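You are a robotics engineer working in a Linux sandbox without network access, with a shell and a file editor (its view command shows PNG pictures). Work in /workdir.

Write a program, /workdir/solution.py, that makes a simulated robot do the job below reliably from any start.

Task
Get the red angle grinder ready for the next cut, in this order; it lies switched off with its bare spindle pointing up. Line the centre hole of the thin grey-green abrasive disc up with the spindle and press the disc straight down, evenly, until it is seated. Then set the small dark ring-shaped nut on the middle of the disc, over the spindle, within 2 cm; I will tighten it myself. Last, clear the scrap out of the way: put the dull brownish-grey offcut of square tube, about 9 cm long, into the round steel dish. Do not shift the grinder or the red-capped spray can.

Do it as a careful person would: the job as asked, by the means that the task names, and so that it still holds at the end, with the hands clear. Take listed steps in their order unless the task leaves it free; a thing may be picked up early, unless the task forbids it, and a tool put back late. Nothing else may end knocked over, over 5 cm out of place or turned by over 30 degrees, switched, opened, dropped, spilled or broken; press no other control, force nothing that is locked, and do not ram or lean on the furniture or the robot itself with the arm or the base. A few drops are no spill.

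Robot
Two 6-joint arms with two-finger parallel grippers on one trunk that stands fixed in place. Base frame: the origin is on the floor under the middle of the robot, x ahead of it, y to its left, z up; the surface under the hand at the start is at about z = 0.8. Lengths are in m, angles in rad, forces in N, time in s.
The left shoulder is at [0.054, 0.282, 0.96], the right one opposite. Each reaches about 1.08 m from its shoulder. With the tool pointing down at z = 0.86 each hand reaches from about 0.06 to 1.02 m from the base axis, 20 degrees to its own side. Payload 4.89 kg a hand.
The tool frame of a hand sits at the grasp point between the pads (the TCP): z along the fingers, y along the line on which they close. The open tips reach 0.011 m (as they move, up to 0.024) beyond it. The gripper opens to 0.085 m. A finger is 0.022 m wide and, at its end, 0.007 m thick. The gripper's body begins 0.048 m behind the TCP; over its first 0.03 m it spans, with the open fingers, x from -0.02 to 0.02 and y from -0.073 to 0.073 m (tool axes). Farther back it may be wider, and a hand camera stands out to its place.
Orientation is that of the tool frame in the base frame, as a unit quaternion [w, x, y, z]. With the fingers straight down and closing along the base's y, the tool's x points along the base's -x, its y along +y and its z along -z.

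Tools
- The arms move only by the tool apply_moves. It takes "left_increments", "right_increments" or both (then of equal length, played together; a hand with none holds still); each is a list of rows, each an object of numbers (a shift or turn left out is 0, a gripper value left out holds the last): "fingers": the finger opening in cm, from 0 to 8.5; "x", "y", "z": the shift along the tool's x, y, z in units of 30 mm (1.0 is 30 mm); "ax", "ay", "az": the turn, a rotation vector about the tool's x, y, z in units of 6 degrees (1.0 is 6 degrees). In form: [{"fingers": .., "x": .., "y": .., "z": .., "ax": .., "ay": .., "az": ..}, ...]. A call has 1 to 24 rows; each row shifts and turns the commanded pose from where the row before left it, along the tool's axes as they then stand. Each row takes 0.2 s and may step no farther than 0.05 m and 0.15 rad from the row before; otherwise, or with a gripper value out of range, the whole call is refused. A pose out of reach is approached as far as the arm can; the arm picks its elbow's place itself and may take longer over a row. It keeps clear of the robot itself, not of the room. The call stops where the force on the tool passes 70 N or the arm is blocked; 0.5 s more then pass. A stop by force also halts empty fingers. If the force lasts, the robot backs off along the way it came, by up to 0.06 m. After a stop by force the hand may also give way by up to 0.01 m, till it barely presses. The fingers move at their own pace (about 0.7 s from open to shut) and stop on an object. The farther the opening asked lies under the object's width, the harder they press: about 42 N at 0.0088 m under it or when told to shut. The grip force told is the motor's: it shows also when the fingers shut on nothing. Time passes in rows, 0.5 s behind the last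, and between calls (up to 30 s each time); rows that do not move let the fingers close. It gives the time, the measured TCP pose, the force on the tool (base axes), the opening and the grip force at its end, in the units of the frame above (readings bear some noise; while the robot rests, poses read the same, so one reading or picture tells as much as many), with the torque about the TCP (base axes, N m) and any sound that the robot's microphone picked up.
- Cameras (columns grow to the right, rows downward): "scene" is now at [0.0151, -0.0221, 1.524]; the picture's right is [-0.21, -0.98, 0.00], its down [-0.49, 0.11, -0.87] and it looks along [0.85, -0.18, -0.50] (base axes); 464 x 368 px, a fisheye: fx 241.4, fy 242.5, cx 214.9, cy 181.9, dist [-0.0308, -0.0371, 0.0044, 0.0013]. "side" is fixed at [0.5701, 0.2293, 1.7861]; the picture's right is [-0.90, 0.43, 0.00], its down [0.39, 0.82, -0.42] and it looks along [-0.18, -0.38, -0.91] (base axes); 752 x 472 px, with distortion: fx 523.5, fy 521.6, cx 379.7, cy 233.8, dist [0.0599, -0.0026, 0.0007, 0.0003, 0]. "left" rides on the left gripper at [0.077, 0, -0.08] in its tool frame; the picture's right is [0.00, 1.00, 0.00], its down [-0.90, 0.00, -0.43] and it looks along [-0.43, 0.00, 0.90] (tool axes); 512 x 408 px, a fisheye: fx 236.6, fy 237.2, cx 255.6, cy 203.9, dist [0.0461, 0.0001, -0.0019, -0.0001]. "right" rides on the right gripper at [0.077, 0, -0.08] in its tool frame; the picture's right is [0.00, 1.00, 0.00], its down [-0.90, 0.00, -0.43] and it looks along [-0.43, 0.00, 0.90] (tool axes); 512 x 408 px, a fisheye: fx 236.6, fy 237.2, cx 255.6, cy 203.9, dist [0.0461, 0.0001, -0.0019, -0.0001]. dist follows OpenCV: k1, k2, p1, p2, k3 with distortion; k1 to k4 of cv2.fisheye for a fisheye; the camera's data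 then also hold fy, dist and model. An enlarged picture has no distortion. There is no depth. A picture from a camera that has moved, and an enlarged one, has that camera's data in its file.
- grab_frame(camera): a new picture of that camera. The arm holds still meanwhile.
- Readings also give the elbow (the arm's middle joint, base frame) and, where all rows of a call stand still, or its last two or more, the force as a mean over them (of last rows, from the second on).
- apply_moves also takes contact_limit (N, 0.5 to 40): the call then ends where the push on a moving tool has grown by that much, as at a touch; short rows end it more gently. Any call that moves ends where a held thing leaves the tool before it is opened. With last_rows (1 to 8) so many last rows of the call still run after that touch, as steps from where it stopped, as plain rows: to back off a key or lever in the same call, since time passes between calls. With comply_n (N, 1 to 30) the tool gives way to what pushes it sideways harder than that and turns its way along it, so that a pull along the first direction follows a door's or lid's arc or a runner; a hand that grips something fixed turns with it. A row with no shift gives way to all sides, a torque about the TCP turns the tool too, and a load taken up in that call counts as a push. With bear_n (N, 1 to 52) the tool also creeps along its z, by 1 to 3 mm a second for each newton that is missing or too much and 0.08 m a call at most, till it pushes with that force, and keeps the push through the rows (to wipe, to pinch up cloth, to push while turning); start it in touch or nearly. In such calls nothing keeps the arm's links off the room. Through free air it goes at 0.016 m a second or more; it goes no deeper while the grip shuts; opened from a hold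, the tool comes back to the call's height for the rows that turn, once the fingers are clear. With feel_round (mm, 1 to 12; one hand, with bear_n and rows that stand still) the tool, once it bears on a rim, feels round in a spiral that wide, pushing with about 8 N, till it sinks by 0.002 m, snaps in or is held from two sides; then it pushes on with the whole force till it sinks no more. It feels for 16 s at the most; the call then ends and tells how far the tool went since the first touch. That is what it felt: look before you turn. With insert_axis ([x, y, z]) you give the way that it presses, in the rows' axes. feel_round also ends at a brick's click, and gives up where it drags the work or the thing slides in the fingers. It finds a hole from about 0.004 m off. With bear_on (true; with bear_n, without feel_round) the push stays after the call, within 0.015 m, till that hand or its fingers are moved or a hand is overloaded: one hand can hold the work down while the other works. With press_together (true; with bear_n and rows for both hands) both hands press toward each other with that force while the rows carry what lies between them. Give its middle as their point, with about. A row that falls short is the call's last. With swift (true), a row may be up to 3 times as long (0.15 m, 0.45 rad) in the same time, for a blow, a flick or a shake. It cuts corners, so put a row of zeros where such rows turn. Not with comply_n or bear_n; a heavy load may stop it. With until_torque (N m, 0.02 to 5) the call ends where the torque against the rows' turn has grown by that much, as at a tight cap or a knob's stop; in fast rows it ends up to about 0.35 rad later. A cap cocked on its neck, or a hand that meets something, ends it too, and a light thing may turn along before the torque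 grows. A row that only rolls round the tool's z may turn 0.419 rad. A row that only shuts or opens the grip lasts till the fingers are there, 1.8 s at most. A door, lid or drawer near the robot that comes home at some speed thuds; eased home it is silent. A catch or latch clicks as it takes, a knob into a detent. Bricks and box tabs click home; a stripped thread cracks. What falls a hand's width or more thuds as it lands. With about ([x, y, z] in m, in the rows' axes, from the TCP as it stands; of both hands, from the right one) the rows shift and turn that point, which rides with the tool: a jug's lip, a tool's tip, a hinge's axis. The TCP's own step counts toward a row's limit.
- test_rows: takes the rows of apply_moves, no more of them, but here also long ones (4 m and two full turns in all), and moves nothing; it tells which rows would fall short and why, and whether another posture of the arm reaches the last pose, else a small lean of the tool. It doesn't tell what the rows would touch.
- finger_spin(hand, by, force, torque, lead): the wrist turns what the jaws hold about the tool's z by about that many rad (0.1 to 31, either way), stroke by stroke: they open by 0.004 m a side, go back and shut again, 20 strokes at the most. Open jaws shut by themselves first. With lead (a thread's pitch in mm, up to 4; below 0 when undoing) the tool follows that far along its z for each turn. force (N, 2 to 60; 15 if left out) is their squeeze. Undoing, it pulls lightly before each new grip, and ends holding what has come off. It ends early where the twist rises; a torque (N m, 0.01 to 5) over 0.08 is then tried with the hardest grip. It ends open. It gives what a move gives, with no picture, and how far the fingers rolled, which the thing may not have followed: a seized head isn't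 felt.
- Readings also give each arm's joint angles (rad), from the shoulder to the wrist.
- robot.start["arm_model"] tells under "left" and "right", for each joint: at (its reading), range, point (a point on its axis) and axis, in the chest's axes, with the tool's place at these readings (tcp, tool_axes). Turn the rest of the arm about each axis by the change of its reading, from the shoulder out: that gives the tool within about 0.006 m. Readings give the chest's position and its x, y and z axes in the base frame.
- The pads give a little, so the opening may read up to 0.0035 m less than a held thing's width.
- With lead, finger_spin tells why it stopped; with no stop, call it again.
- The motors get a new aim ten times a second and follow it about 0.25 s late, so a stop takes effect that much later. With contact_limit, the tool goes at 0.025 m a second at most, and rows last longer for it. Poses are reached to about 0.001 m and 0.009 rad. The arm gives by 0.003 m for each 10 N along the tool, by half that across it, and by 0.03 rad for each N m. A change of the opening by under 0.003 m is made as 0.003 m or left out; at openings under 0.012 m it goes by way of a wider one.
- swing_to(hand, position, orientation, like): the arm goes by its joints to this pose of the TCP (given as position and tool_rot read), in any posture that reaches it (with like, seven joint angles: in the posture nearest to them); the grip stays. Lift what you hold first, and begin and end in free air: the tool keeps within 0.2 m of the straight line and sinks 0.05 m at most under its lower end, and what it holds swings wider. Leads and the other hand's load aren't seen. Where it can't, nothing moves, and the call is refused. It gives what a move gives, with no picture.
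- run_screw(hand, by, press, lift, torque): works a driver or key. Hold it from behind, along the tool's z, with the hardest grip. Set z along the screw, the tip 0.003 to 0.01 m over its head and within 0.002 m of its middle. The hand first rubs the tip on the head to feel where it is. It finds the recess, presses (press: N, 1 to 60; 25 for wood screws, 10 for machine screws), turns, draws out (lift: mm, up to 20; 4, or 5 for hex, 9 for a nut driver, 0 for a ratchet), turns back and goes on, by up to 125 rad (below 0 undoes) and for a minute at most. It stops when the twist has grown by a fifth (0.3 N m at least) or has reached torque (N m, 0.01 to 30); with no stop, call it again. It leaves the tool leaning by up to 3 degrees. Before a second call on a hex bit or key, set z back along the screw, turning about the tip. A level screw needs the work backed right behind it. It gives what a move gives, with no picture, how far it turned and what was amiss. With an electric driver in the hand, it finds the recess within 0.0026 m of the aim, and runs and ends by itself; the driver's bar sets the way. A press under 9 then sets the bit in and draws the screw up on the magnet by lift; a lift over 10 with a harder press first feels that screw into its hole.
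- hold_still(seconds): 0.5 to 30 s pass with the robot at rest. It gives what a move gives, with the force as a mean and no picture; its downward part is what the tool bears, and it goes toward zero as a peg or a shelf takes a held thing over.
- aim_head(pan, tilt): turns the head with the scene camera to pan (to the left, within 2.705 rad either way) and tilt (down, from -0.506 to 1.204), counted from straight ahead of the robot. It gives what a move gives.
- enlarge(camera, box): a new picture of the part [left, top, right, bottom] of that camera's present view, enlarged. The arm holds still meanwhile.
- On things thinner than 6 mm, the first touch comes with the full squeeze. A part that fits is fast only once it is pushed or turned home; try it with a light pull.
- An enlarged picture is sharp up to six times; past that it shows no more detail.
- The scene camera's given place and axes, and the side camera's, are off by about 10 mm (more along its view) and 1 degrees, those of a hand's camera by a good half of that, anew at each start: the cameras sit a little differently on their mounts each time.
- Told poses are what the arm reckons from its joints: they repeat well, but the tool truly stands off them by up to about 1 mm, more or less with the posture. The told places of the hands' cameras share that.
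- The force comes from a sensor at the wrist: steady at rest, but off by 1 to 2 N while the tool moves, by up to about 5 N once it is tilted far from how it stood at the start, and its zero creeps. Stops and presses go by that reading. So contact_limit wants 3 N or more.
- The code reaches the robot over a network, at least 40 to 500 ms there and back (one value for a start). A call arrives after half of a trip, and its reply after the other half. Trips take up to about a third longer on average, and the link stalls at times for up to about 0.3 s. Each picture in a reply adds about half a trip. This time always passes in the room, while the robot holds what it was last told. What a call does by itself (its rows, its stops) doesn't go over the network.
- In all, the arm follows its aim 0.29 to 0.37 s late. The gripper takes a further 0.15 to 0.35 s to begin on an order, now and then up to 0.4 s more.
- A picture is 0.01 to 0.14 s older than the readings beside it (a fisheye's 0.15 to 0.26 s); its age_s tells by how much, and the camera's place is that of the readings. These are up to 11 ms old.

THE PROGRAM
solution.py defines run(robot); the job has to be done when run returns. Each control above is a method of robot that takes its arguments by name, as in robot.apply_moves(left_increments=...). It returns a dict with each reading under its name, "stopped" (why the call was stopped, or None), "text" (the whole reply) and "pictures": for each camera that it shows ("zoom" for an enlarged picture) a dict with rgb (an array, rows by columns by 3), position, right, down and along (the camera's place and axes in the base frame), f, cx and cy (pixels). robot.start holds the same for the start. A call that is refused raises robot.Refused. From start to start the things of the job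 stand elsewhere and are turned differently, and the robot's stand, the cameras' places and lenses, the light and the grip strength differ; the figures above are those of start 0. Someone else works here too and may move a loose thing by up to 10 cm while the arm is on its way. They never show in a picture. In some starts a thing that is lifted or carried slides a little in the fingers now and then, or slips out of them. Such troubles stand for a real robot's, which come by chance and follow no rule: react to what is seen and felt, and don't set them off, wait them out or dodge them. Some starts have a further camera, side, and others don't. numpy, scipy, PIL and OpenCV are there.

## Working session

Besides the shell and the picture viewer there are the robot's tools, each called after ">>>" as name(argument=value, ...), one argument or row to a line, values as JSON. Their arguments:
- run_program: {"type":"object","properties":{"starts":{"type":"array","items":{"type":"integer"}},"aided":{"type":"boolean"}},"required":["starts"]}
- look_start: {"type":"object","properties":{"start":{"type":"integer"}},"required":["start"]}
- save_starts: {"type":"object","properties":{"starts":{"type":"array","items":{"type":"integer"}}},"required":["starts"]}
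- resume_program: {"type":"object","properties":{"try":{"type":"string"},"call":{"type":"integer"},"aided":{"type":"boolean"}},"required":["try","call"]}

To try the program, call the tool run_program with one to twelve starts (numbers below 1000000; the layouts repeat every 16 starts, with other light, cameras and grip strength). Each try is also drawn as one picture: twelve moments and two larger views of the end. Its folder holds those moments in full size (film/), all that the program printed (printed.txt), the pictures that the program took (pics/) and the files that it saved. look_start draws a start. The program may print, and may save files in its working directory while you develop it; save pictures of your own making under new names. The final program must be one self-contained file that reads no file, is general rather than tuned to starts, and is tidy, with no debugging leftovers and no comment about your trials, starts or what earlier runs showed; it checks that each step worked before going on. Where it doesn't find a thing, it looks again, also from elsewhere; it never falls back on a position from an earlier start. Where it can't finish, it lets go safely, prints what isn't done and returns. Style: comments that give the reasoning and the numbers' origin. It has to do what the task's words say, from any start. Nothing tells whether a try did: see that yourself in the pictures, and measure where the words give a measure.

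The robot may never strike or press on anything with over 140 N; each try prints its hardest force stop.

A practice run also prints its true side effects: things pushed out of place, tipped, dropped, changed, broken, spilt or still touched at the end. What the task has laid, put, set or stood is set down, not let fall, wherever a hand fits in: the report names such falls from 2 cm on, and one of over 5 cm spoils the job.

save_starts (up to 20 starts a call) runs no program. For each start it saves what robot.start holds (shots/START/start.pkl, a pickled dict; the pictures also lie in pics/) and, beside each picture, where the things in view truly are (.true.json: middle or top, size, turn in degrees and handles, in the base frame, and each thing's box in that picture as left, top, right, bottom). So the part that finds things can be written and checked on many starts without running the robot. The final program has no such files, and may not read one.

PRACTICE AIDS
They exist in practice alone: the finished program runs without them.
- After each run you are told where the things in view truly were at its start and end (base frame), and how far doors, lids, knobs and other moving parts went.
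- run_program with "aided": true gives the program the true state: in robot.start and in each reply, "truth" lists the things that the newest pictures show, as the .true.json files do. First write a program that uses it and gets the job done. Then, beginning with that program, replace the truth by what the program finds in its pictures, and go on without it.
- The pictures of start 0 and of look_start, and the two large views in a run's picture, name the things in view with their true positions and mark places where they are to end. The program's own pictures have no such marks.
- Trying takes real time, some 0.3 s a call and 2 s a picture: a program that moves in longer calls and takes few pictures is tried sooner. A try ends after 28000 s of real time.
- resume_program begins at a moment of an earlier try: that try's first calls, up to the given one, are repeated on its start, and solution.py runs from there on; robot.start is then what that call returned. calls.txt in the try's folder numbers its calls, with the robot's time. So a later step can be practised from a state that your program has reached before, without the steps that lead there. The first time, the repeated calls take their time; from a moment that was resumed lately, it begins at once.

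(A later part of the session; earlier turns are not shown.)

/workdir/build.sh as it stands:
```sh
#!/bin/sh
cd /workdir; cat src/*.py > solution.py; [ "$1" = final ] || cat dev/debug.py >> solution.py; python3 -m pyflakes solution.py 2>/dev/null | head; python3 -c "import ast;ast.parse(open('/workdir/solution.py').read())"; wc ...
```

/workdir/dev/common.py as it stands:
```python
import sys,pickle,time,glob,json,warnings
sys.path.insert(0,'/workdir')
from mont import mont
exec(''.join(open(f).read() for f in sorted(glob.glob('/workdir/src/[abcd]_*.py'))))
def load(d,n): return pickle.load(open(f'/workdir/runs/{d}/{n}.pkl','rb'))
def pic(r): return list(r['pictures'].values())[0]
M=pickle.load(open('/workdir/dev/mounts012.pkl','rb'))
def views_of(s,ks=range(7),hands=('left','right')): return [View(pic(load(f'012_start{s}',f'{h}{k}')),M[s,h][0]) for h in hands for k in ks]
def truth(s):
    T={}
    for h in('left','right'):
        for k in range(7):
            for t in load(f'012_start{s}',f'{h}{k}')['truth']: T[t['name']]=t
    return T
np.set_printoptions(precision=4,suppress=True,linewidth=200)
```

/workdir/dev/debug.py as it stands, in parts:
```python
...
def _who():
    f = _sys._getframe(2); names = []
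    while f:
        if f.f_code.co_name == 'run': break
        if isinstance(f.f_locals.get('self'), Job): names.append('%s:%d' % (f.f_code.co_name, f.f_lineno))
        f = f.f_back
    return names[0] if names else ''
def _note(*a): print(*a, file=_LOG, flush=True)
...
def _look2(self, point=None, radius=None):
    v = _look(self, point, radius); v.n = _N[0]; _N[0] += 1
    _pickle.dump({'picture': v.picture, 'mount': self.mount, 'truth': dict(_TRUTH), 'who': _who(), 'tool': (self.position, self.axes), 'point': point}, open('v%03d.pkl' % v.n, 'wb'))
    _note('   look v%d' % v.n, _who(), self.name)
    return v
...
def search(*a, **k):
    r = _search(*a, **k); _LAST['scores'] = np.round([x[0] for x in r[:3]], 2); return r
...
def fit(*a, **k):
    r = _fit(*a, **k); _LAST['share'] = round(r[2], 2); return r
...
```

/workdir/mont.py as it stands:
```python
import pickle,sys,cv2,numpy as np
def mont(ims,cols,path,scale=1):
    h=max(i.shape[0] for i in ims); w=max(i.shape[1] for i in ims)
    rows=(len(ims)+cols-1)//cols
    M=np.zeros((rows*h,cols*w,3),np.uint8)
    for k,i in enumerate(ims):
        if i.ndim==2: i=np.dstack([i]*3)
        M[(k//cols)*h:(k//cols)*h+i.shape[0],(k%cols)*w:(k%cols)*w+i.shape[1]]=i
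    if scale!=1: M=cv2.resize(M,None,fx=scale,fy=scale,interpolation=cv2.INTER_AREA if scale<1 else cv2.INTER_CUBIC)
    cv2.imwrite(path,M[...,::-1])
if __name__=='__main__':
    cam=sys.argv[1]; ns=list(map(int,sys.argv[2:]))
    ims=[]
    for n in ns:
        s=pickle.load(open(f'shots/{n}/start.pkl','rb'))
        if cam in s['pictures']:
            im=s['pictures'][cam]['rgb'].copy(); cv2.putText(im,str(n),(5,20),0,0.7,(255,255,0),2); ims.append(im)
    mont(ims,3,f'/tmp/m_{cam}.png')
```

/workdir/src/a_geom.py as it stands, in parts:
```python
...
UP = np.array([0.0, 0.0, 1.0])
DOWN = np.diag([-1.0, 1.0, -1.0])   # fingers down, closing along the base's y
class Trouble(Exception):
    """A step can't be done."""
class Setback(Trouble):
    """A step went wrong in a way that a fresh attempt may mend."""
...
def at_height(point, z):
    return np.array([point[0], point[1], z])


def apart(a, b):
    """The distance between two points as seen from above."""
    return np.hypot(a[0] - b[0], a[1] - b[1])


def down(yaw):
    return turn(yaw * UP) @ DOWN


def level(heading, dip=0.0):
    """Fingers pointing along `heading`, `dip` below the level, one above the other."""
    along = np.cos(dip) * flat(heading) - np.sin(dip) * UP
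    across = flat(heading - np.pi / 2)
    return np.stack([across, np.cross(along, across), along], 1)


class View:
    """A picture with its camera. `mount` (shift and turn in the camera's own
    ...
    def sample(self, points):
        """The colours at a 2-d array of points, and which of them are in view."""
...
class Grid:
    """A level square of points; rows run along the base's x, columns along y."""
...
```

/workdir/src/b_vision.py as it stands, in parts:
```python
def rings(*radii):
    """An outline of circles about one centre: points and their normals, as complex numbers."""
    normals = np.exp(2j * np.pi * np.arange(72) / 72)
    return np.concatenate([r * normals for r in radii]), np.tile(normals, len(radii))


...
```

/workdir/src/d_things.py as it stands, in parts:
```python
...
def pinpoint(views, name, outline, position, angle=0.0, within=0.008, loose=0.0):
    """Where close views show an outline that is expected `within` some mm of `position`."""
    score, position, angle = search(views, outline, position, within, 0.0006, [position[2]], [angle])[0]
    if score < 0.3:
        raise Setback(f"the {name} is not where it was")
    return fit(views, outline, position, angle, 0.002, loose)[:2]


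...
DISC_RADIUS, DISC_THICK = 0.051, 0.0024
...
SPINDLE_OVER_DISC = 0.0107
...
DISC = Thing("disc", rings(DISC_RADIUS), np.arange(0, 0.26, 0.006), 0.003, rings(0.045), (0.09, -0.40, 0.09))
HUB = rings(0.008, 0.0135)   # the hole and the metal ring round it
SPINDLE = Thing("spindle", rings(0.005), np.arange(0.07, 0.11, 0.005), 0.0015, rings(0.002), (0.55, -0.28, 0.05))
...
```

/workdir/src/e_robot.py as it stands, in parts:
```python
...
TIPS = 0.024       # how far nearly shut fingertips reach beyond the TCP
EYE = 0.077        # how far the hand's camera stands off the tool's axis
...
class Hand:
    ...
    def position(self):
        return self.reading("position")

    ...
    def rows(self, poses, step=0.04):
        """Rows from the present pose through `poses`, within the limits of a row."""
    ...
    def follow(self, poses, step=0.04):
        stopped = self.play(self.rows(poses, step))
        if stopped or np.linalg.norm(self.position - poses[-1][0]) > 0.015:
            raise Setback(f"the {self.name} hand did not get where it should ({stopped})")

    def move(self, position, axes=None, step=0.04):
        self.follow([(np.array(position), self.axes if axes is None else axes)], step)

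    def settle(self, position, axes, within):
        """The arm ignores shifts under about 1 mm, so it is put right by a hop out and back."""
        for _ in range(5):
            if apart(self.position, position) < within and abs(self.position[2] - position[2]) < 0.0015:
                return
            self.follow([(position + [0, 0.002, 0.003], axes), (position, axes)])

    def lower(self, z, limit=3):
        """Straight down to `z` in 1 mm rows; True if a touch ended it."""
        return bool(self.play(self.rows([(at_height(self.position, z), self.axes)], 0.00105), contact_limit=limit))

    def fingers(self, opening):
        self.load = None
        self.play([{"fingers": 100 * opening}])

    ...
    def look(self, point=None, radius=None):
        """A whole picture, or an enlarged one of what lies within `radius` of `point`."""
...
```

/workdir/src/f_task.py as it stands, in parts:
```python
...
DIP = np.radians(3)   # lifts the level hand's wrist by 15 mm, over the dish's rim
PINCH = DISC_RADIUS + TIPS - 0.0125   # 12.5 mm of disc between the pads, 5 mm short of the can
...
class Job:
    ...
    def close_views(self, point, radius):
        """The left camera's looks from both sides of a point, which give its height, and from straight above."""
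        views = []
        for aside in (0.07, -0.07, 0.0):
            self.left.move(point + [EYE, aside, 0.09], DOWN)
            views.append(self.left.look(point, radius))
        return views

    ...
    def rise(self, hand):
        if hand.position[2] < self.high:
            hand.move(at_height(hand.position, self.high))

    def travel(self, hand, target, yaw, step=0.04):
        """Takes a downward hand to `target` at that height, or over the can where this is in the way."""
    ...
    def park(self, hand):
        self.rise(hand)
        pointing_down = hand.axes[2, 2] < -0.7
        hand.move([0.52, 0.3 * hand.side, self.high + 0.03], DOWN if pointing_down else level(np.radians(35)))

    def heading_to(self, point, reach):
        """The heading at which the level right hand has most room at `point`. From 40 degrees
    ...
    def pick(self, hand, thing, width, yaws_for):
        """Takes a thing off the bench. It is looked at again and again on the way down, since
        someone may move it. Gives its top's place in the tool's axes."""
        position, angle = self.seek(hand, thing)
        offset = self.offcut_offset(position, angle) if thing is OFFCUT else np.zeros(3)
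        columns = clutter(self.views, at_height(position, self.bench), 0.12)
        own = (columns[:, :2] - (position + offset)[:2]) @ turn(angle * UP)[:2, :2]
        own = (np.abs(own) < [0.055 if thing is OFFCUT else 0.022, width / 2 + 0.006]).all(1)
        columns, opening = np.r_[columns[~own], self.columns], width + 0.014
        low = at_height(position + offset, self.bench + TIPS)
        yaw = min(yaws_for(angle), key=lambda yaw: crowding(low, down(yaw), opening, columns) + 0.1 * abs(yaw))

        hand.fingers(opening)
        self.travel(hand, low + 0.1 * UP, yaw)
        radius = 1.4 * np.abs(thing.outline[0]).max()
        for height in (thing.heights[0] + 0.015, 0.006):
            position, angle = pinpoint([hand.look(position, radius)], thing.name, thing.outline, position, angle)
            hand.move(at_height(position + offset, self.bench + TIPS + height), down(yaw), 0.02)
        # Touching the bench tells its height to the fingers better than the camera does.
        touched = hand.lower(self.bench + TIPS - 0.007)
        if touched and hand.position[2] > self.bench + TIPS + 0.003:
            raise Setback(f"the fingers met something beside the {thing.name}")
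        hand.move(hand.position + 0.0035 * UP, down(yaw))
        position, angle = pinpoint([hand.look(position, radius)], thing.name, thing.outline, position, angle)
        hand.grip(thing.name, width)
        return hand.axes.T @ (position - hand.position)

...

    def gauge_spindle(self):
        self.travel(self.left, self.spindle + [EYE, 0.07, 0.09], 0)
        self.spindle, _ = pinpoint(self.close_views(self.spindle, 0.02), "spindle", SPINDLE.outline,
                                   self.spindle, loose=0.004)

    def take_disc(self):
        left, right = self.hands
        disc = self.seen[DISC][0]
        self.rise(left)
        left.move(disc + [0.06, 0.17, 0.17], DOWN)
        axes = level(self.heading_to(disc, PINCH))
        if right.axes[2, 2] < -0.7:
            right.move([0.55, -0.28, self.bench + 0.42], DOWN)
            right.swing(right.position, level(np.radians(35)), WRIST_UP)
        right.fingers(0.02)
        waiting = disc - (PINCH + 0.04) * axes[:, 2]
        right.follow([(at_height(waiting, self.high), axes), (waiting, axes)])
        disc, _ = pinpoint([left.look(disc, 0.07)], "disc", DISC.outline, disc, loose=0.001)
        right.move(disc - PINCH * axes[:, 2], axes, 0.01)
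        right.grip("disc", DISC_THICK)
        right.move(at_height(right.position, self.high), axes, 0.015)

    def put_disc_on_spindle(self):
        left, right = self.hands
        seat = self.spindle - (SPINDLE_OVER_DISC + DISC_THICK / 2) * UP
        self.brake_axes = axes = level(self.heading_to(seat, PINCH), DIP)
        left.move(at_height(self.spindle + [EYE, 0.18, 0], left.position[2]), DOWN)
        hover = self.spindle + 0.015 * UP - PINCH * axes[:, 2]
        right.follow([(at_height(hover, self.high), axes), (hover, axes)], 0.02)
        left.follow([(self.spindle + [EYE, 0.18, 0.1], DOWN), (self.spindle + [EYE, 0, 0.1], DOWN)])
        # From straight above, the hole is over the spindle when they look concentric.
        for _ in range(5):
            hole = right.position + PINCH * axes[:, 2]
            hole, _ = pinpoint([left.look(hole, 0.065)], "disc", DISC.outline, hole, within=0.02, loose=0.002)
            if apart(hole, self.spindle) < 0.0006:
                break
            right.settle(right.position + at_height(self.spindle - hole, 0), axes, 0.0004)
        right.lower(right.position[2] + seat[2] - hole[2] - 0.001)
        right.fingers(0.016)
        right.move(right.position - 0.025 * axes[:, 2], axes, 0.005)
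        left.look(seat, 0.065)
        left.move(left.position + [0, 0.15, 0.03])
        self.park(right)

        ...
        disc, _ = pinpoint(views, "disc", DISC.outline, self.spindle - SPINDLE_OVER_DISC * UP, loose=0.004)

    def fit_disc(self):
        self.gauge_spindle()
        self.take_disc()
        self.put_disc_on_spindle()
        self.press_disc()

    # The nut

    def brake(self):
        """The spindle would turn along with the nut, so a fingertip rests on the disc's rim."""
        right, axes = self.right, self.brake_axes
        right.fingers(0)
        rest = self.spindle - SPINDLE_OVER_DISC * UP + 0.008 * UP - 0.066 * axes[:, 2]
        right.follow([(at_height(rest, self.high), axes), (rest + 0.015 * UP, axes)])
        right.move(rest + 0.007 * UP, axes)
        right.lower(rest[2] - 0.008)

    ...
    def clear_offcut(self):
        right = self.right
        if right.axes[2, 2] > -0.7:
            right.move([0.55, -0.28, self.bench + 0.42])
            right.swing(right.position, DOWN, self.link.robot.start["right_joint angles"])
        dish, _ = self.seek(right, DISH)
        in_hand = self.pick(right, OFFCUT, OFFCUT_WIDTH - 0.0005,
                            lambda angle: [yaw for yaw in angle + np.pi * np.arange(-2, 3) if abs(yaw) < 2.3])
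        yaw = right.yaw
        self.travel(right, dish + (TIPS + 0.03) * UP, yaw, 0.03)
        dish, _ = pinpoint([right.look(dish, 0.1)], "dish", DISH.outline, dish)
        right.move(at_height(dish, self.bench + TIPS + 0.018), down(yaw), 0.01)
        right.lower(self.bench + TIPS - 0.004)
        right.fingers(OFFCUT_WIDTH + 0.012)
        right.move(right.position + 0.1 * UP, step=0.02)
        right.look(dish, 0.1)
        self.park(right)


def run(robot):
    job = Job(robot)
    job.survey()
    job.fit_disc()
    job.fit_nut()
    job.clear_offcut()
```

View /workdir/runs/014_start1/film.png

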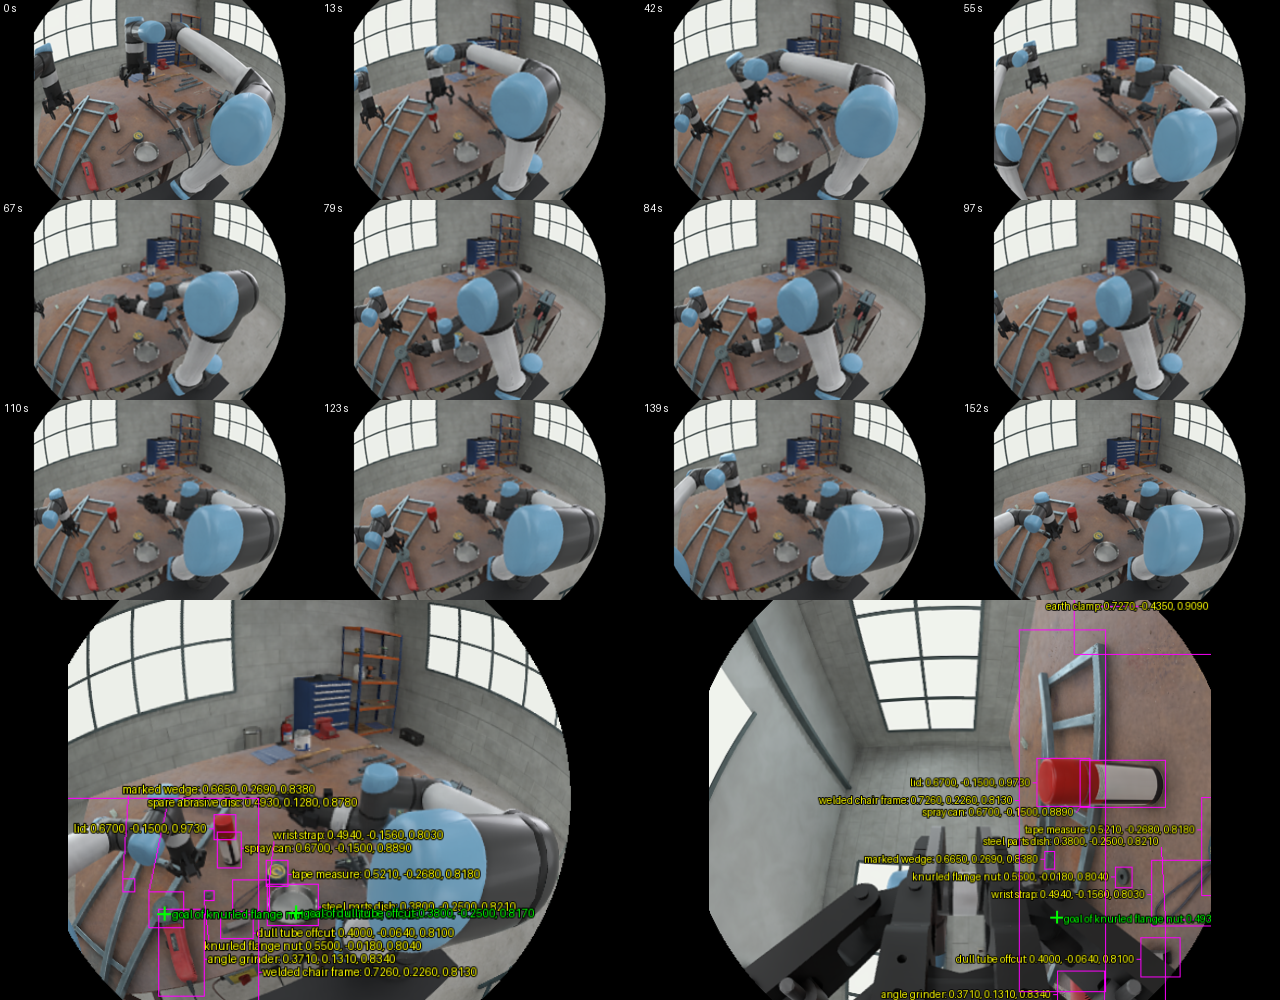

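```bash
cd /workdir; cat > dev/vv.py <<'E'
import sys,pickle,glob
sys.path.insert(0,'/workdir')
from mont import mont
import cv2
d=glob.glob('/workdir/runs/'+sys.argv[1]+'*')[0]; cols=int(sys.argv[2]); sc=float(sys.argv[3])
ims=[]
for n in sys.argv[4:]:
    r=pickle.load(open(f'{d}/v{int(n):03d}.pkl','rb')); im=r['picture']['rgb'].copy()
    cv2.putText(im,n,(5,25),0,0.8,(255,255,0),2); ims.append(im)
    print(n,r['who'],{k[:9]:(v['centre'],v.get('tilt',v.get('axis'))) for k,v in r['truth'].items() if k in('spare abrasive disc','knurled flange nut','grinder spindle')})
mont(ims,cols,'/tmp/v.png',sc)
E
python3 dev/vv.py 014 3 1 14 16 21 22 26 27
```

```text
14 close_views:583 {'grinder s': ([0.492, 0.125, 0.875], [0.0, 0.02, 1.0]), 'knurled f': ([0.55, -0.01, 0.804], 0), 'spare abr': ([0.67, -0.15, 1.0], 0)}
16 close_views:583 {'grinder s': ([0.492, 0.125, 0.875], [0.0, 0.02, 1.0]), 'knurled f': ([0.55, -0.01, 0.804], 0), 'spare abr': ([0.67, -0.15, 1.0], 0)}
21 put_disc_on_spindle:695 {'grinder s': ([0.492, 0.125, 0.875], [0.0, 0.02, 1.0]), 'knurled f': ([0.55, -0.01, 0.804], 0), 'spare abr': ([0.492, 0.127, 0.904], 3)}
22 put_disc_on_spindle:702 {'grinder s': ([0.492, 0.125, 0.875], [0.0, 0.02, 1.0]), 'knurled f': ([0.55, -0.01, 0.804], 0), 'spare abr': ([0.493, 0.128, 0.878], 6)}
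26 close_views:583 {'grinder s': ([0.492, 0.125, 0.875], [0.0, 0.02, 1.0]), 'knurled f': ([0.55, -0.01, 0.804], 0), 'spare abr': ([0.493, 0.128, 0.878], 6)}
27 close_views:583 {'grinder s': ([0.492, 0.125, 0.875], [0.0, 0.02, 1.0]), 'knurled f': ([0.55, -0.01, 0.804], 0), 'spare abr': ([0.493, 0.128, 0.878], 6)}
```

View /tmp/v.png

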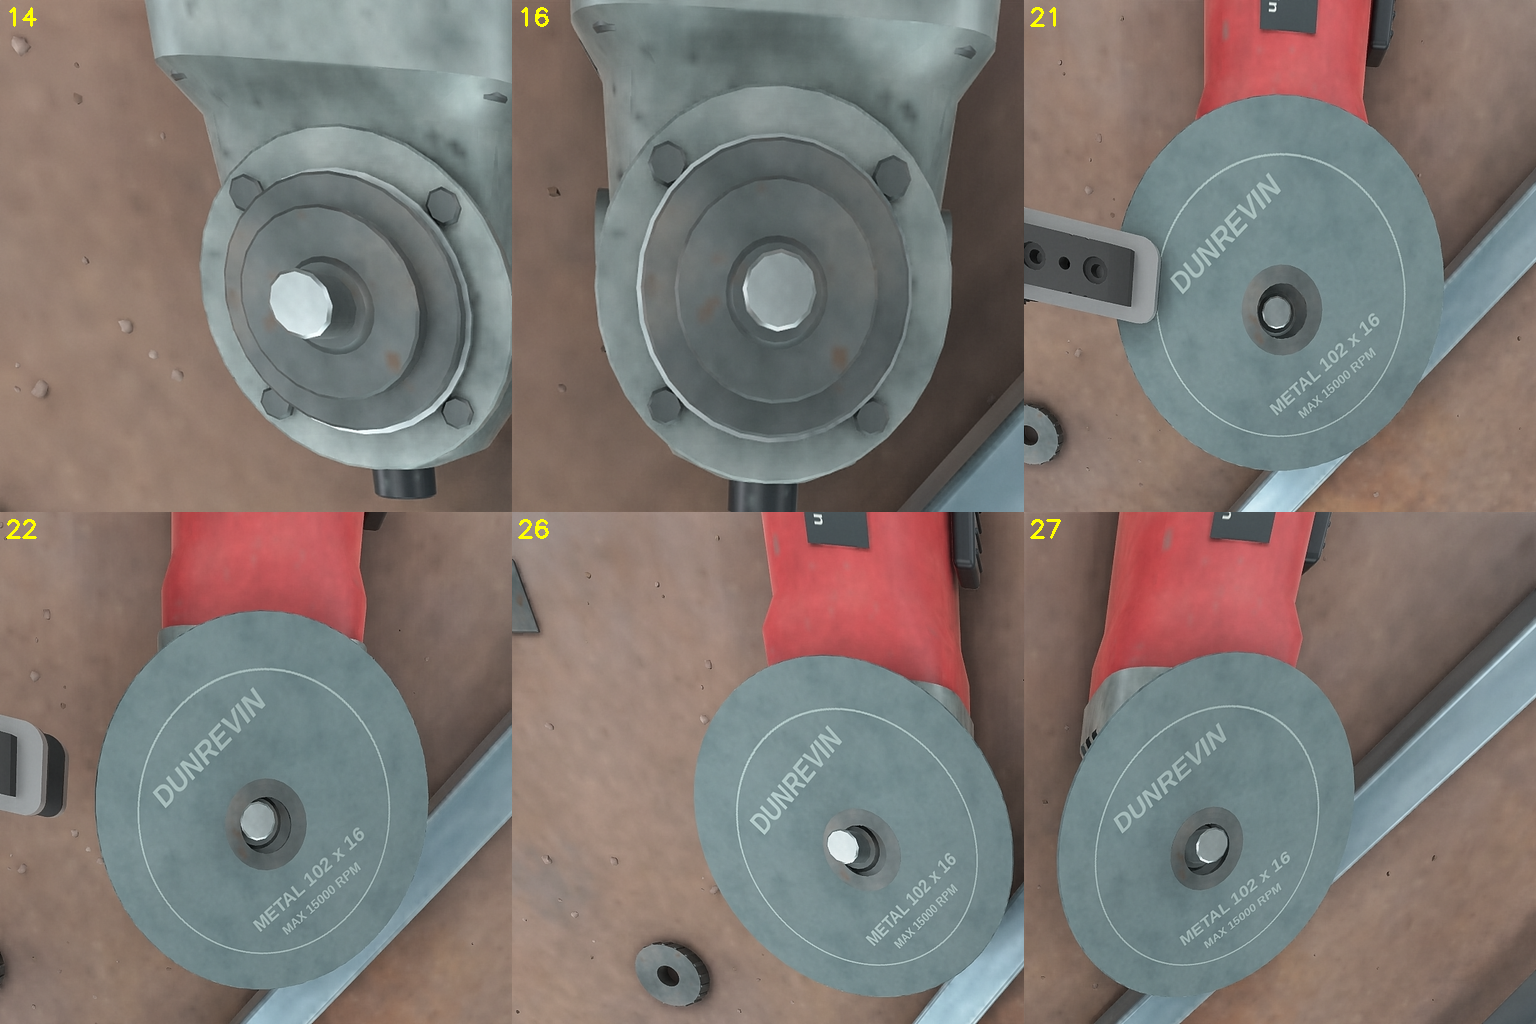

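```bash
cd /workdir; cat >> dev/common.py <<'E'
def V(run,*ns):
    d=glob.glob('/workdir/runs/'+run+'*')[0]; out=[]
    for n in ns:
        r=pickle.load(open(f'{d}/v{n:03d}.pkl','rb')); v=View(r['picture'],r['mount']); v.r=r; out.append(v)
    return out
def ortho(v,c,half,step,outl=None,ang=0):
    g=Grid(c,half,step); im=v.sample(g.points)[0].clip(0,255).astype(np.uint8).copy()
    if outl is not None:
        for p in outl[0]*np.exp(1j*ang):
            r_,c_=(np.array([p.real,p.imag])+half)/step
            cv2.circle(im,(int(round(c_*16)),int(round(r_*16))),12,(255,255,0),-1,cv2.LINE_AA,4)
    return im
E
cd dev; python3 - <<'E'
from common import *
ims=[]
for n,z in ((21,0.9055),(22,0.8795),(28,0.8795)):
    vs=V('014',n); g=np.array([0.4923,0.1266,z])
    sp=pinpoint(vs,'s',SPINDLE.outline,np.array([0.4923,0.1266,0.8895]))[0]
    for o in (HUB,rings(0.0135),rings(0.039),DISC.outline):
        p,_=pinpoint(vs,'d',o,g); print(n,p-sp)
    p,_=pinpoint(vs,'d',rings(0.0135),g)
    ims.append(ortho(vs[0],p,0.02,0.0001,HUB))
vs=V('014',14,15,16)
for v in vs: ims.append(ortho(v,np.array([0.4922,0.1262,0.8765]),0.02,0.0001,rings(0.0075,0.0157)))
mont(ims,3,'/tmp/v.png')
E
```

```text
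21 [0.0004 0.0014 0.016 ]
21 [0.0002 0.0025 0.016 ]
21 [0.     0.0011 0.016 ]
21 [-0.0001  0.0007  0.016 ]
22 [ 0.0008  0.0017 -0.01  ]
22 [ 0.0005  0.0031 -0.01  ]
22 [ 0.0005  0.001  -0.01  ]
22 [ 0.0004  0.0006 -0.01  ]
28 [ 0.0008  0.0018 -0.01  ]
28 [ 0.0007  0.0009 -0.01  ]
28 [ 0.0004  0.0008 -0.01  ]
28 [ 0.0002  0.0002 -0.01  ]
```

View /tmp/v.png

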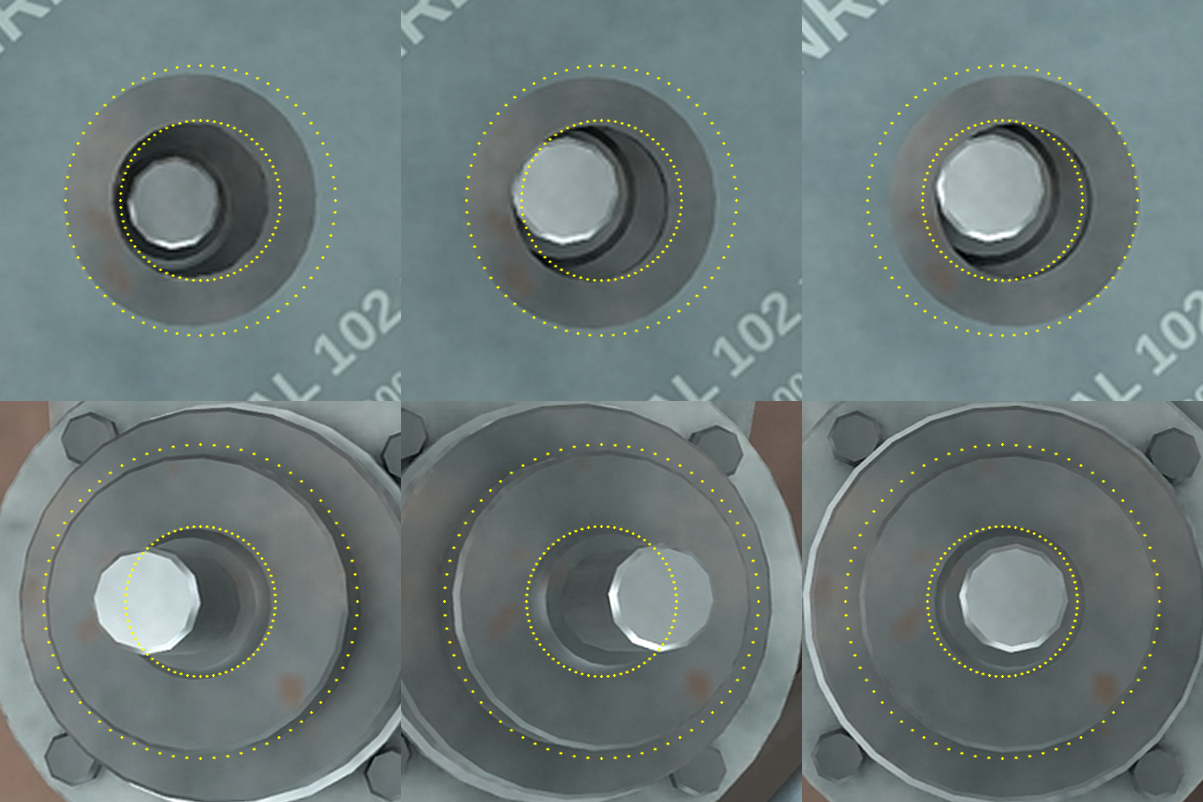

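```bash
cd /workdir; python3 - <<'E'
s=open('/workdir/src/d_things.py').read()
s=s.replace('''HUB = rings(0.008, 0.0135)   # the hole and the metal ring round it''','''HUB = rings(0.008, 0.0125)     # the hole and the metal ring round it
FLANGE = rings(0.007, 0.0148)  # the boss that centres the disc, and the face that it lies on''')
open('/workdir/src/d_things.py','w').write(s)
s=open('/workdir/src/f_task.py').read()
a=s.index('    def gauge_spindle(self):'); b=s.index('    def take_disc(self):')
s=s[:a]+'''    def gauge_spindle(self):
        """Measures the spindle's top; gives the view from straight above."""
        self.travel(self.left, self.spindle + [EYE, 0.07, 0.09], 0)
        views = self.close_views(self.spindle, 0.02)
        self.spindle, _ = pinpoint(views, "spindle", SPINDLE.outline, self.spindle, loose=0.004)
        return views[-1:]

'''+s[b:]
a=s.index('    def put_disc_on_spindle(self):'); b=s.index('    # The nut')
s=s[:a]+'''    def put_disc_on_spindle(self, flange):
        left, right = self.hands
        axes = level(self.heading_to(flange, PINCH), DIP)
        left.move(at_height(self.spindle + [EYE, 0.18, 0], left.position[2]), DOWN)
        hover = self.spindle + 0.015 * UP - PINCH * axes[:, 2]
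        right.follow([(at_height(hover, self.high), axes), (hover, axes)], 0.02)
        left.follow([(self.spindle + [EYE, 0.18, 0.1], DOWN), (self.spindle + [EYE, 0, 0.1], DOWN)])
        hole = right.position + PINCH * axes[:, 2]
        hole, _ = pinpoint([left.look(hole, 0.075)], "disc", DISC.outline, hole, within=0.02, loose=0.002)
        reach = hole - right.position
        # The hole has 3 mm of play on the spindle, but only 1 mm on the boss at its foot.
        for height, play in ((hole[2], 0.0012), (flange[2] + 0.0065, 0.0006)):
            if right.lower(height - reach[2]):
                raise Setback("the disc has caught on the spindle")
            for _ in range(4):
                hole, _ = pinpoint([left.look(right.position + reach, 0.02)], "disc", HUB, right.position + reach)
                reach = hole - right.position
                if apart(hole, flange) < play:
                    break
                right.settle(at_height(flange, hole[2]) - reach, axes, 0.8 * play)
        right.lower(flange[2] + DISC_THICK / 2 - reach[2])
        right.fingers(0.016)
        right.move(right.position - 0.025 * axes[:, 2], axes, 0.005)
        left.move(left.position + [0, 0.15, 0.03])
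        self.park(right)

    def press_disc(self):
        """Two fingertips, one each side of the spindle, press the disc down evenly by its hub."""
        left = self.left
        left.fingers(0.02)
        for force in (8, 10, 13, 16):
            views = self.gauge_spindle()
            hub, _ = pinpoint(views, "disc", HUB, self.spindle - SPINDLE_OVER_DISC * UP)
            miss = at_height(self.spindle - hub, 0)
            above = hub + (TIPS + 0.007) * UP
            left.move(above + 0.03 * UP, DOWN)
            left.move(above, DOWN, 0.01)
            left.settle(above, DOWN, 0.001)
            left.lower(above[2] - 0.013, 4)
            left.play([{}] * 3, bear_n=force)
            if not self.seated and np.linalg.norm(miss) > 0.0004:
                # A disc that rides on the boss is slid to the middle under a light push.
                slide = miss * (1 + 0.001 / np.linalg.norm(miss))
                left.play(left.rows([(left.position + slide, left.axes)], 0.0005) + [{}] * 3, bear_n=6)
            left.move(above + 0.03 * UP, DOWN, 0.01)
            if self.seated:
                return
        raise Trouble("the disc does not snap onto its seat")

    def fit_disc(self):
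        views = self.gauge_spindle()
        flange, _ = pinpoint(views, "flange", FLANGE, self.spindle - (SPINDLE_OVER_DISC + DISC_THICK) * UP, within=0.001)
        self.take_disc()
        self.put_disc_on_spindle(flange)
        self.press_disc()

'''+s[b:]
s=s.replace('''        right, axes = self.right, self.brake_axes
''','''        right = self.right
        axes = level(self.heading_to(self.spindle, 0.066), DIP)
''')
a=s.index('def run(robot):')
s=s[:a].rstrip()+'''

    def persist(self, step):
        for _ in range(4):
            try:
                return step()
            except Setback as setback:
                print(f"Trying again: {setback}.")
                for hand in self.hands:
                    self.rise(hand)
                    if hand is self.right:
                        self.park(hand)
        raise Trouble("it went wrong time after time")


def run(robot):
    job = Job(robot)
    for step in (job.survey, job.fit_disc, job.fit_nut, job.clear_offcut):
        job.persist(step)
'''
s=s.replace('''        hand.move(hand.position + 0.0035 * UP, down(yaw))''','''        hand.move(hand.position + 0.003 * UP, down(yaw))''')
open('/workdir/src/f_task.py','w').write(s)
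s=open('/workdir/src/e_robot.py').read()
s=s.replace('''        """Straight down to `z` in 1 mm rows; True if a touch ended it."""
''','''        """Straight down to `z` in 1 mm rows; True if a touch ended it."""
        if z > self.position[2] - 0.001:
            return False
''')
open('/workdir/src/e_robot.py','w').write(s)
s=open('/workdir/dev/debug.py').read()
s=s.replace("_note('   look v%d' % v.n, _who(), self.name)","")
open('/workdir/dev/debug.py','w').write(s)
E
./build.sh
```

```text
903 solution.py
```

>>> run_program(
  starts=[1,2],
  aided=true,
)

```text
start 1: the program ran to its end; ended at 76 s after 57 calls; force stops 0; side effects: none; picture: runs/015_start1/film.png
truly, at the start (base frame, m): grinder spindle middle [0.492, 0.125, 0.875], turned to -0.0 degrees (shut 0.0, open 360.0); knurled flange nut middle [0.55, -0.01, 0.804], turned 90.0 degrees; spare abrasive disc middle [0.67, -0.15, 1.0], turned 90.0 degrees; dull tube offcut middle [0.4, -0.064, 0.81], turned 90.0 degrees; steel parts dish middle [0.38, -0.25, 0.821], turned 90.0 degrees; lid middle [0.67, -0.15, 0.973], turned 90.0 degrees; spindle lock button middle [0.524, 0.123, 0.842], slid to -0.0 (shut 0.0, open 0.004); angle grinder middle [0.371, 0.131, 0.834], turned -3.0 degrees; grinder switch middle [0.394, 0.163, 0.83], slid to 0.0 (shut 0.0, open 0.013); spray can middle [0.67, -0.15, 0.889], turned 90.0 degrees; tape measure middle [0.521, -0.268, 0.818], turned 113.0 degrees; earth clamp middle [0.727, -0.435, 0.909], turned 96.0 degrees
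truly, at the end (base frame, m): grinder spindle middle [0.492, 0.125, 0.875], turned to -0.0 degrees (shut 0.0, open 360.0); knurled flange nut middle [0.55, -0.01, 0.804], turned 90.0 degrees; spare abrasive disc middle [0.67, -0.15, 1.0], turned 90.0 degrees; dull tube offcut middle [0.4, -0.064, 0.81], turned 90.0 degrees; steel parts dish middle [0.38, -0.25, 0.821], turned 90.0 degrees; spindle lock button middle [0.524, 0.123, 0.842], slid to -0.0 (shut 0.0, open 0.004); lid middle [0.67, -0.15, 0.973], turned 90.0 degrees; marked wedge middle [0.665, 0.269, 0.838], turned 152.0 degrees; tape measure middle [0.521, -0.268, 0.818], turned 113.0 degrees; angle grinder middle [0.371, 0.131, 0.834], turned -3.0 degrees; grinder switch middle [0.394, 0.163, 0.83], slid to -0.0 (shut 0.0, open 0.013); spray can middle [0.67, -0.15, 0.889], turned 90.0 degrees; earth clamp middle [0.727, -0.435, 0.909], turned 96.0 degrees; earth clamp lever middle [0.733, -0.483, 0.926], turned to -0.3 degrees (shut -4.0, open 36.0); welded chair frame middle [0.726, 0.226, 0.813], turned 138.0 degrees; wrist strap middle [0.494, -0.156, 0.803]
truly, parts that move: grinder spindle turns from 0 (shut) to 360 (open) degrees: -0 at the start, -0 to -0 on the way, -0 at the end; spindle lock button slides from 0 (shut) to 4 (open) mm: -0 at the start, -0 to -0 on the way, -0 at the end; grinder switch slides from 0 (shut) to 13 (open) mm: 0 at the start, 0 to 0 on the way, -0 at the end; earth clamp lever turns from -4 (shut) to 36 (open) degrees: -0.3 at the start, -0.3 to -0.3 on the way, -0.3 at the end; tape lock slides from 0 (shut) to 12 (open) mm: 0 at the start, 0 to 0 on the way, 0 at the end
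Trying again: the flange is not where it was.
Trying again: the flange is not where it was.
Trying again: the flange is not where it was.
Trying again: the flange is not where it was.
Traceback (most recent call last):
  File "solution.py", line 901, in run
    _run(_Spy(robot))
    ~~~~^^^^^^^^^^^^^
  File "solution.py", line 830, in run
    job.persist(step)
    ~~~~~~~~~~~^^^^^^
  File "solution.py", line 824, in persist
    raise Trouble("it went wrong time after time")
<run_path>.Trouble: it went wrong time after time

start 2: the program ran to its end; ended at 70 s after 57 calls; force stops 0; side effects: none; picture: runs/015_start2/film.png
truly, at the start (base frame, m): grinder spindle middle [0.542, 0.175, 0.875], turned to -0.0 degrees (shut 0.0, open 360.0); knurled flange nut middle [0.6, 0.04, 0.804], turned 90.0 degrees; spare abrasive disc middle [0.72, -0.1, 1.0], turned 90.0 degrees; dull tube offcut middle [0.45, -0.014, 0.81], turned 90.0 degrees; steel parts dish middle [0.43, -0.2, 0.821], turned 90.0 degrees; lid middle [0.72, -0.1, 0.973], turned 90.0 degrees; tape measure middle [0.571, -0.218, 0.818], turned 113.0 degrees; tape lock middle [0.579, -0.253, 0.818], slid to 0.0 (shut 0.0, open 0.012); spray can middle [0.72, -0.1, 0.889], turned 90.0 degrees; earth clamp middle [0.777, -0.385, 0.909], turned 96.0 degrees; earth clamp lever middle [0.783, -0.433, 0.926], turned to -0.3 degrees (shut -4.0, open 36.0); wrist strap middle [0.544, -0.106, 0.803]; angle grinder middle [0.421, 0.181, 0.834], turned -3.0 degrees; grinder switch middle [0.444, 0.213, 0.83], slid to 0.0 (shut 0.0, open 0.013)
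truly, at the end (base frame, m): grinder spindle middle [0.542, 0.175, 0.875], turned to -0.0 degrees (shut 0.0, open 360.0); knurled flange nut middle [0.6, 0.04, 0.804], turned 90.0 degrees; spare abrasive disc middle [0.72, -0.1, 1.0], turned 90.0 degrees; dull tube offcut middle [0.45, -0.014, 0.81], turned 90.0 degrees; steel parts dish middle [0.43, -0.2, 0.821], turned 90.0 degrees; spindle lock button middle [0.574, 0.173, 0.842], slid to -0.0 (shut 0.0, open 0.004); marked wedge middle [0.715, 0.319, 0.838], turned 152.0 degrees; tape lock middle [0.579, -0.253, 0.818], slid to 0.0 (shut 0.0, open 0.012); angle grinder middle [0.421, 0.181, 0.834], turned -3.0 degrees; grinder switch middle [0.444, 0.213, 0.83], slid to 0.0 (shut 0.0, open 0.013); lid middle [0.72, -0.1, 0.973], turned 90.0 degrees; tape measure middle [0.571, -0.218, 0.818], turned 113.0 degrees; welded chair frame middle [0.776, 0.276, 0.813], turned 138.0 degrees; earth clamp middle [0.777, -0.385, 0.909], turned 96.0 degrees; earth clamp lever middle [0.783, -0.433, 0.926], turned to -0.3 degrees (shut -4.0, open 36.0); combination square middle [0.466, -0.46, 0.809], turned 164.0 degrees
truly, parts that move: grinder spindle turns from 0 (shut) to 360 (open) degrees: -0 at the start, -0 to -0 on the way, -0 at the end; tape lock slides from 0 (shut) to 12 (open) mm: 0 at the start, 0 to 0 on the way, 0 at the end; earth clamp lever turns from -4 (shut) to 36 (open) degrees: -0.3 at the start, -0.3 to -0.3 on the way, -0.3 at the end; grinder switch slides from 0 (shut) to 13 (open) mm: 0 at the start, 0 to 0 on the way, 0 at the end; spindle lock button slides from 0 (shut) to 4 (open) mm: -0 at the start, -0 to -0 on the way, -0 at the end; tape hook slides from 0 (shut) to 1000 (open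) mm: -0 at the start, -0 to -0 on the way, -0 at the end
Trying again: the flange is not where it was.
Trying again: the flange is not where it was.
Trying again: the flange is not where it was.
Trying again: the flange is not where it was.
Traceback (most recent call last):
  File "solution.py", line 901, in run
    _run(_Spy(robot))
    ~~~~^^^^^^^^^^^^^
  File "solution.py", line 830, in run
    job.persist(step)
    ~~~~~~~~~~~^^^^^^
  File "solution.py", line 824, in persist
    raise Trouble("it went wrong time after time")
<run_path>.Trouble: it went wrong time after time
```

```bash
cd /workdir/dev; python3 - <<'E'
from common import *
for run,ns,g in (('014',(14,15,16),[0.492,0.126,0.889]),('015_start2',(14,15,16),[0.542,0.176,0.889]),('015_start2',(17,18,19),[0.542,0.176,0.889])):
    vs=V(run,*ns); sp=pinpoint(vs,'s',SPINDLE.outline,np.array(g),loose=0.004)[0]
    for o in (FLANGE,rings(0.0148),rings(0.0148,0.0192),rings(0.0192)):
        r=fit(vs[-1:],o,sp-0.0131*UP,0,0.0015); print(run,sp,r[0]-sp,r[2],search(vs[-1:],o,sp-0.0131*UP,0.001,0.0006,[sp[2]-0.0131])[0][0])
for n,z in ((21,0.9055),(22,0.8795),(28,0.8795)):
    vs=V('014',n); g=np.array([0.4923,0.1266,z])
    print(search(vs,HUB,g,0.008,0.0006,[z])[0],fit(vs,HUB,pinpoint(vs,'d',HUB,g)[0],0,0.002))
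E
```

```text
014 [0.4922 0.1265 0.8902] [ 0.0003  0.0001 -0.0131] 0.5625 0.22774875164031982
014 [0.4922 0.1265 0.8902] [ 0.0003  0.0003 -0.0131] 0.8055555555555556 0.20762410759925842
014 [0.4922 0.1265 0.8902] [ 0.0003  0.0003 -0.0131] 0.4861111111111111 0.27445274591445923
014 [0.4922 0.1265 0.8902] [ 0.0003  0.0002 -0.0131] 0.8472222222222222 0.3981281518936157
015_start2 [0.5415 0.1762 0.8887] [ 0.0001  0.0003 -0.0131] 0.5625 0.23814256489276886
015_start2 [0.5415 0.1762 0.8887] [ 0.0001  0.0003 -0.0131] 0.7222222222222222 0.2287745475769043
015_start2 [0.5415 0.1762 0.8887] [ 0.0002  0.0004 -0.0131] 0.625 0.2497185468673706
015_start2 [0.5415 0.1762 0.8887] [-0.      0.0003 -0.0131] 0.9444444444444444 0.318051815032959
015_start2 [0.5419 0.1769 0.8904] [ 0.0003  0.0003 -0.0131] 0.5416666666666666 0.24994200468063354
015_start2 [0.5419 0.1769 0.8904] [ 0.0003  0.0005 -0.0131] 0.5555555555555556 0.1945493221282959
015_start2 [0.5419 0.1769 0.8904] [ 0.0002  0.0004 -0.0131] 0.5069444444444444 0.2677205801010132
015_start2 [0.5419 0.1769 0.8904] [-0.      0.0004 -0.0131] 0.9444444444444444 0.3701464533805847
(np.float32(0.70711064), array([0.4923, 0.1278, 0.9055]), np.float32(0.0)) (array([0.4924, 0.1278, 0.9055]), np.float64(-0.043499988790979216), np.float64(0.6111111111111112))
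(np.float32(0.62808955), array([0.4929, 0.129 , 0.8795]), np.float32(0.0)) (array([0.4931, 0.129 , 0.8795]), np.float64(4.082957872369085e-05), np.float64(0.7777777777777778))
(np.float32(0.612413), array([0.4929, 0.129 , 0.8795]), np.float32(0.0)) (array([0.4933, 0.1291, 0.8795]), np.float64(7.3542313843394385e-06), np.float64(0.7847222222222222))
```

```bash
cd /workdir; python3 - <<'E'
s=open('/workdir/src/d_things.py').read()
s=s.replace('''FLANGE = rings(0.007, 0.0148)  # the boss that centres the disc, and the face that it lies on''','''FLANGE = rings(0.0148)         # the face that the disc lies on''')
open('/workdir/src/d_things.py','w').write(s)
s=open('/workdir/src/f_task.py').read()
s=s.replace('''flange, _ = pinpoint(views, "flange", FLANGE, self.spindle - (SPINDLE_OVER_DISC + DISC_THICK) * UP, within=0.001)''','''flange = fit(views, FLANGE, self.spindle - (SPINDLE_OVER_DISC + DISC_THICK) * UP, span=0.0015)[0]''')
open('/workdir/src/f_task.py','w').write(s)
E
./build.sh
```

```text
903 solution.py
```

>>> run_program(
  starts=[1],
  aided=true,
)

```text
start 1: the program ran to its end; ended at 230 s after 152 calls; force stops 0; side effects: none; picture: runs/016_start1/film.png
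truly, at the start (base frame, m): grinder spindle middle [0.492, 0.125, 0.875], turned to -0.0 degrees (shut 0.0, open 360.0); knurled flange nut middle [0.55, -0.01, 0.804], turned 90.0 degrees; spare abrasive disc middle [0.67, -0.15, 1.0], turned 90.0 degrees; dull tube offcut middle [0.4, -0.064, 0.81], turned 90.0 degrees; steel parts dish middle [0.38, -0.25, 0.821], turned 90.0 degrees; lid middle [0.67, -0.15, 0.973], turned 90.0 degrees; spindle lock button middle [0.524, 0.123, 0.842], slid to -0.0 (shut 0.0, open 0.004); angle grinder middle [0.371, 0.131, 0.834], turned -3.0 degrees; grinder switch middle [0.394, 0.163, 0.83], slid to 0.0 (shut 0.0, open 0.013); spray can middle [0.67, -0.15, 0.889], turned 90.0 degrees; tape measure middle [0.521, -0.268, 0.818], turned 113.0 degrees; earth clamp middle [0.727, -0.435, 0.909], turned 96.0 degrees
truly, at the end (base frame, m): grinder spindle middle [0.492, 0.126, 0.875], turned to -259.3 degrees (shut 0.0, open 360.0); knurled flange nut middle [0.492, 0.126, 0.891], turned -66.0 degrees; spare abrasive disc middle [0.492, 0.126, 0.877], turned -128.0 degrees; dull tube offcut middle [0.4, -0.064, 0.81], turned 90.0 degrees; steel parts dish middle [0.38, -0.25, 0.821], turned 90.0 degrees; lid middle [0.67, -0.15, 0.973], turned 90.0 degrees; marked wedge middle [0.665, 0.269, 0.838], turned 152.0 degrees; welded chair frame middle [0.726, 0.226, 0.813], turned 138.0 degrees; tape measure middle [0.521, -0.268, 0.818], turned 113.0 degrees; tape hook middle [0.568, -0.294, 0.818], slid to -0.0 (shut 0.0, open 1.0); spray can middle [0.67, -0.15, 0.889], turned 90.0 degrees; spindle lock button middle [0.524, 0.123, 0.842], slid to -0.0 (shut 0.0, open 0.004); earth clamp middle [0.727, -0.435, 0.909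], turned 96.0 degrees; earth clamp lever middle [0.733, -0.483, 0.926], turned to -0.3 degrees (shut -4.0, open 36.0); wrist strap middle [0.494, -0.156, 0.803]; long square tube middle [0.932, 0.129, 0.837], turned 152.0 degrees
truly, parts that move: grinder spindle turns from 0 (shut) to 360 (open) degrees: -0 at the start, -259.9 to 1.3 on the way, -259.3 at the end; spindle lock button slides from 0 (shut) to 4 (open) mm: -0 at the start, -0 to -0 on the way, -0 at the end; grinder switch slides from 0 (shut) to 13 (open) mm: 0 at the start, 0 to 0 on the way, -0 at the end; earth clamp lever turns from -4 (shut) to 36 (open) degrees: -0.3 at the start, -0.3 to -0.3 on the way, -0.3 at the end; tape lock slides from 0 (shut) to 12 (open) mm: 0 at the start, 0 to 0 on the way, 0 at the end; tape hook slides from 0 (shut) to 1000 (open) mm: -0 at the start, -0 to -0 on the way, -0 at the end; mains switch turns from 0 (shut) to 90 (open) degrees: 90 at the start, 90 to 90 on the way, 90 at the end; long tube tail turns from -30 (shut) to 90 (open) degrees: -0 at the start, -0 to -0 on the way, -0 at the end
Trying again: the fingers did not get hold of the nut.
t))
    ~~~~^^^^^^^^^^^^^
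  File "solution.py", line 830, in run
    job.persist(step)
    ~~~~~~~~~~~^^^^^^
  File "solution.py", line 817, in persist
    return step()
  File "solution.py", line 759, in fit_nut
    in_hand = self.pick(left, NUT, NUT_WIDTH - 0.0005, lambda angle: np.radians(np.arange(-90, 136, 15)))
  File "solution.py", line 626, in pick
    position, angle = self.seek(hand, thing)
                      ~~~~~~~~~^^^^^^^^^^^^^
  File "solution.py", line 579, in seek
    raise Trouble(f"the {thing.name} is nowhere to be seen")
<run_path>.Trouble: the nut is nowhere to be seen
```

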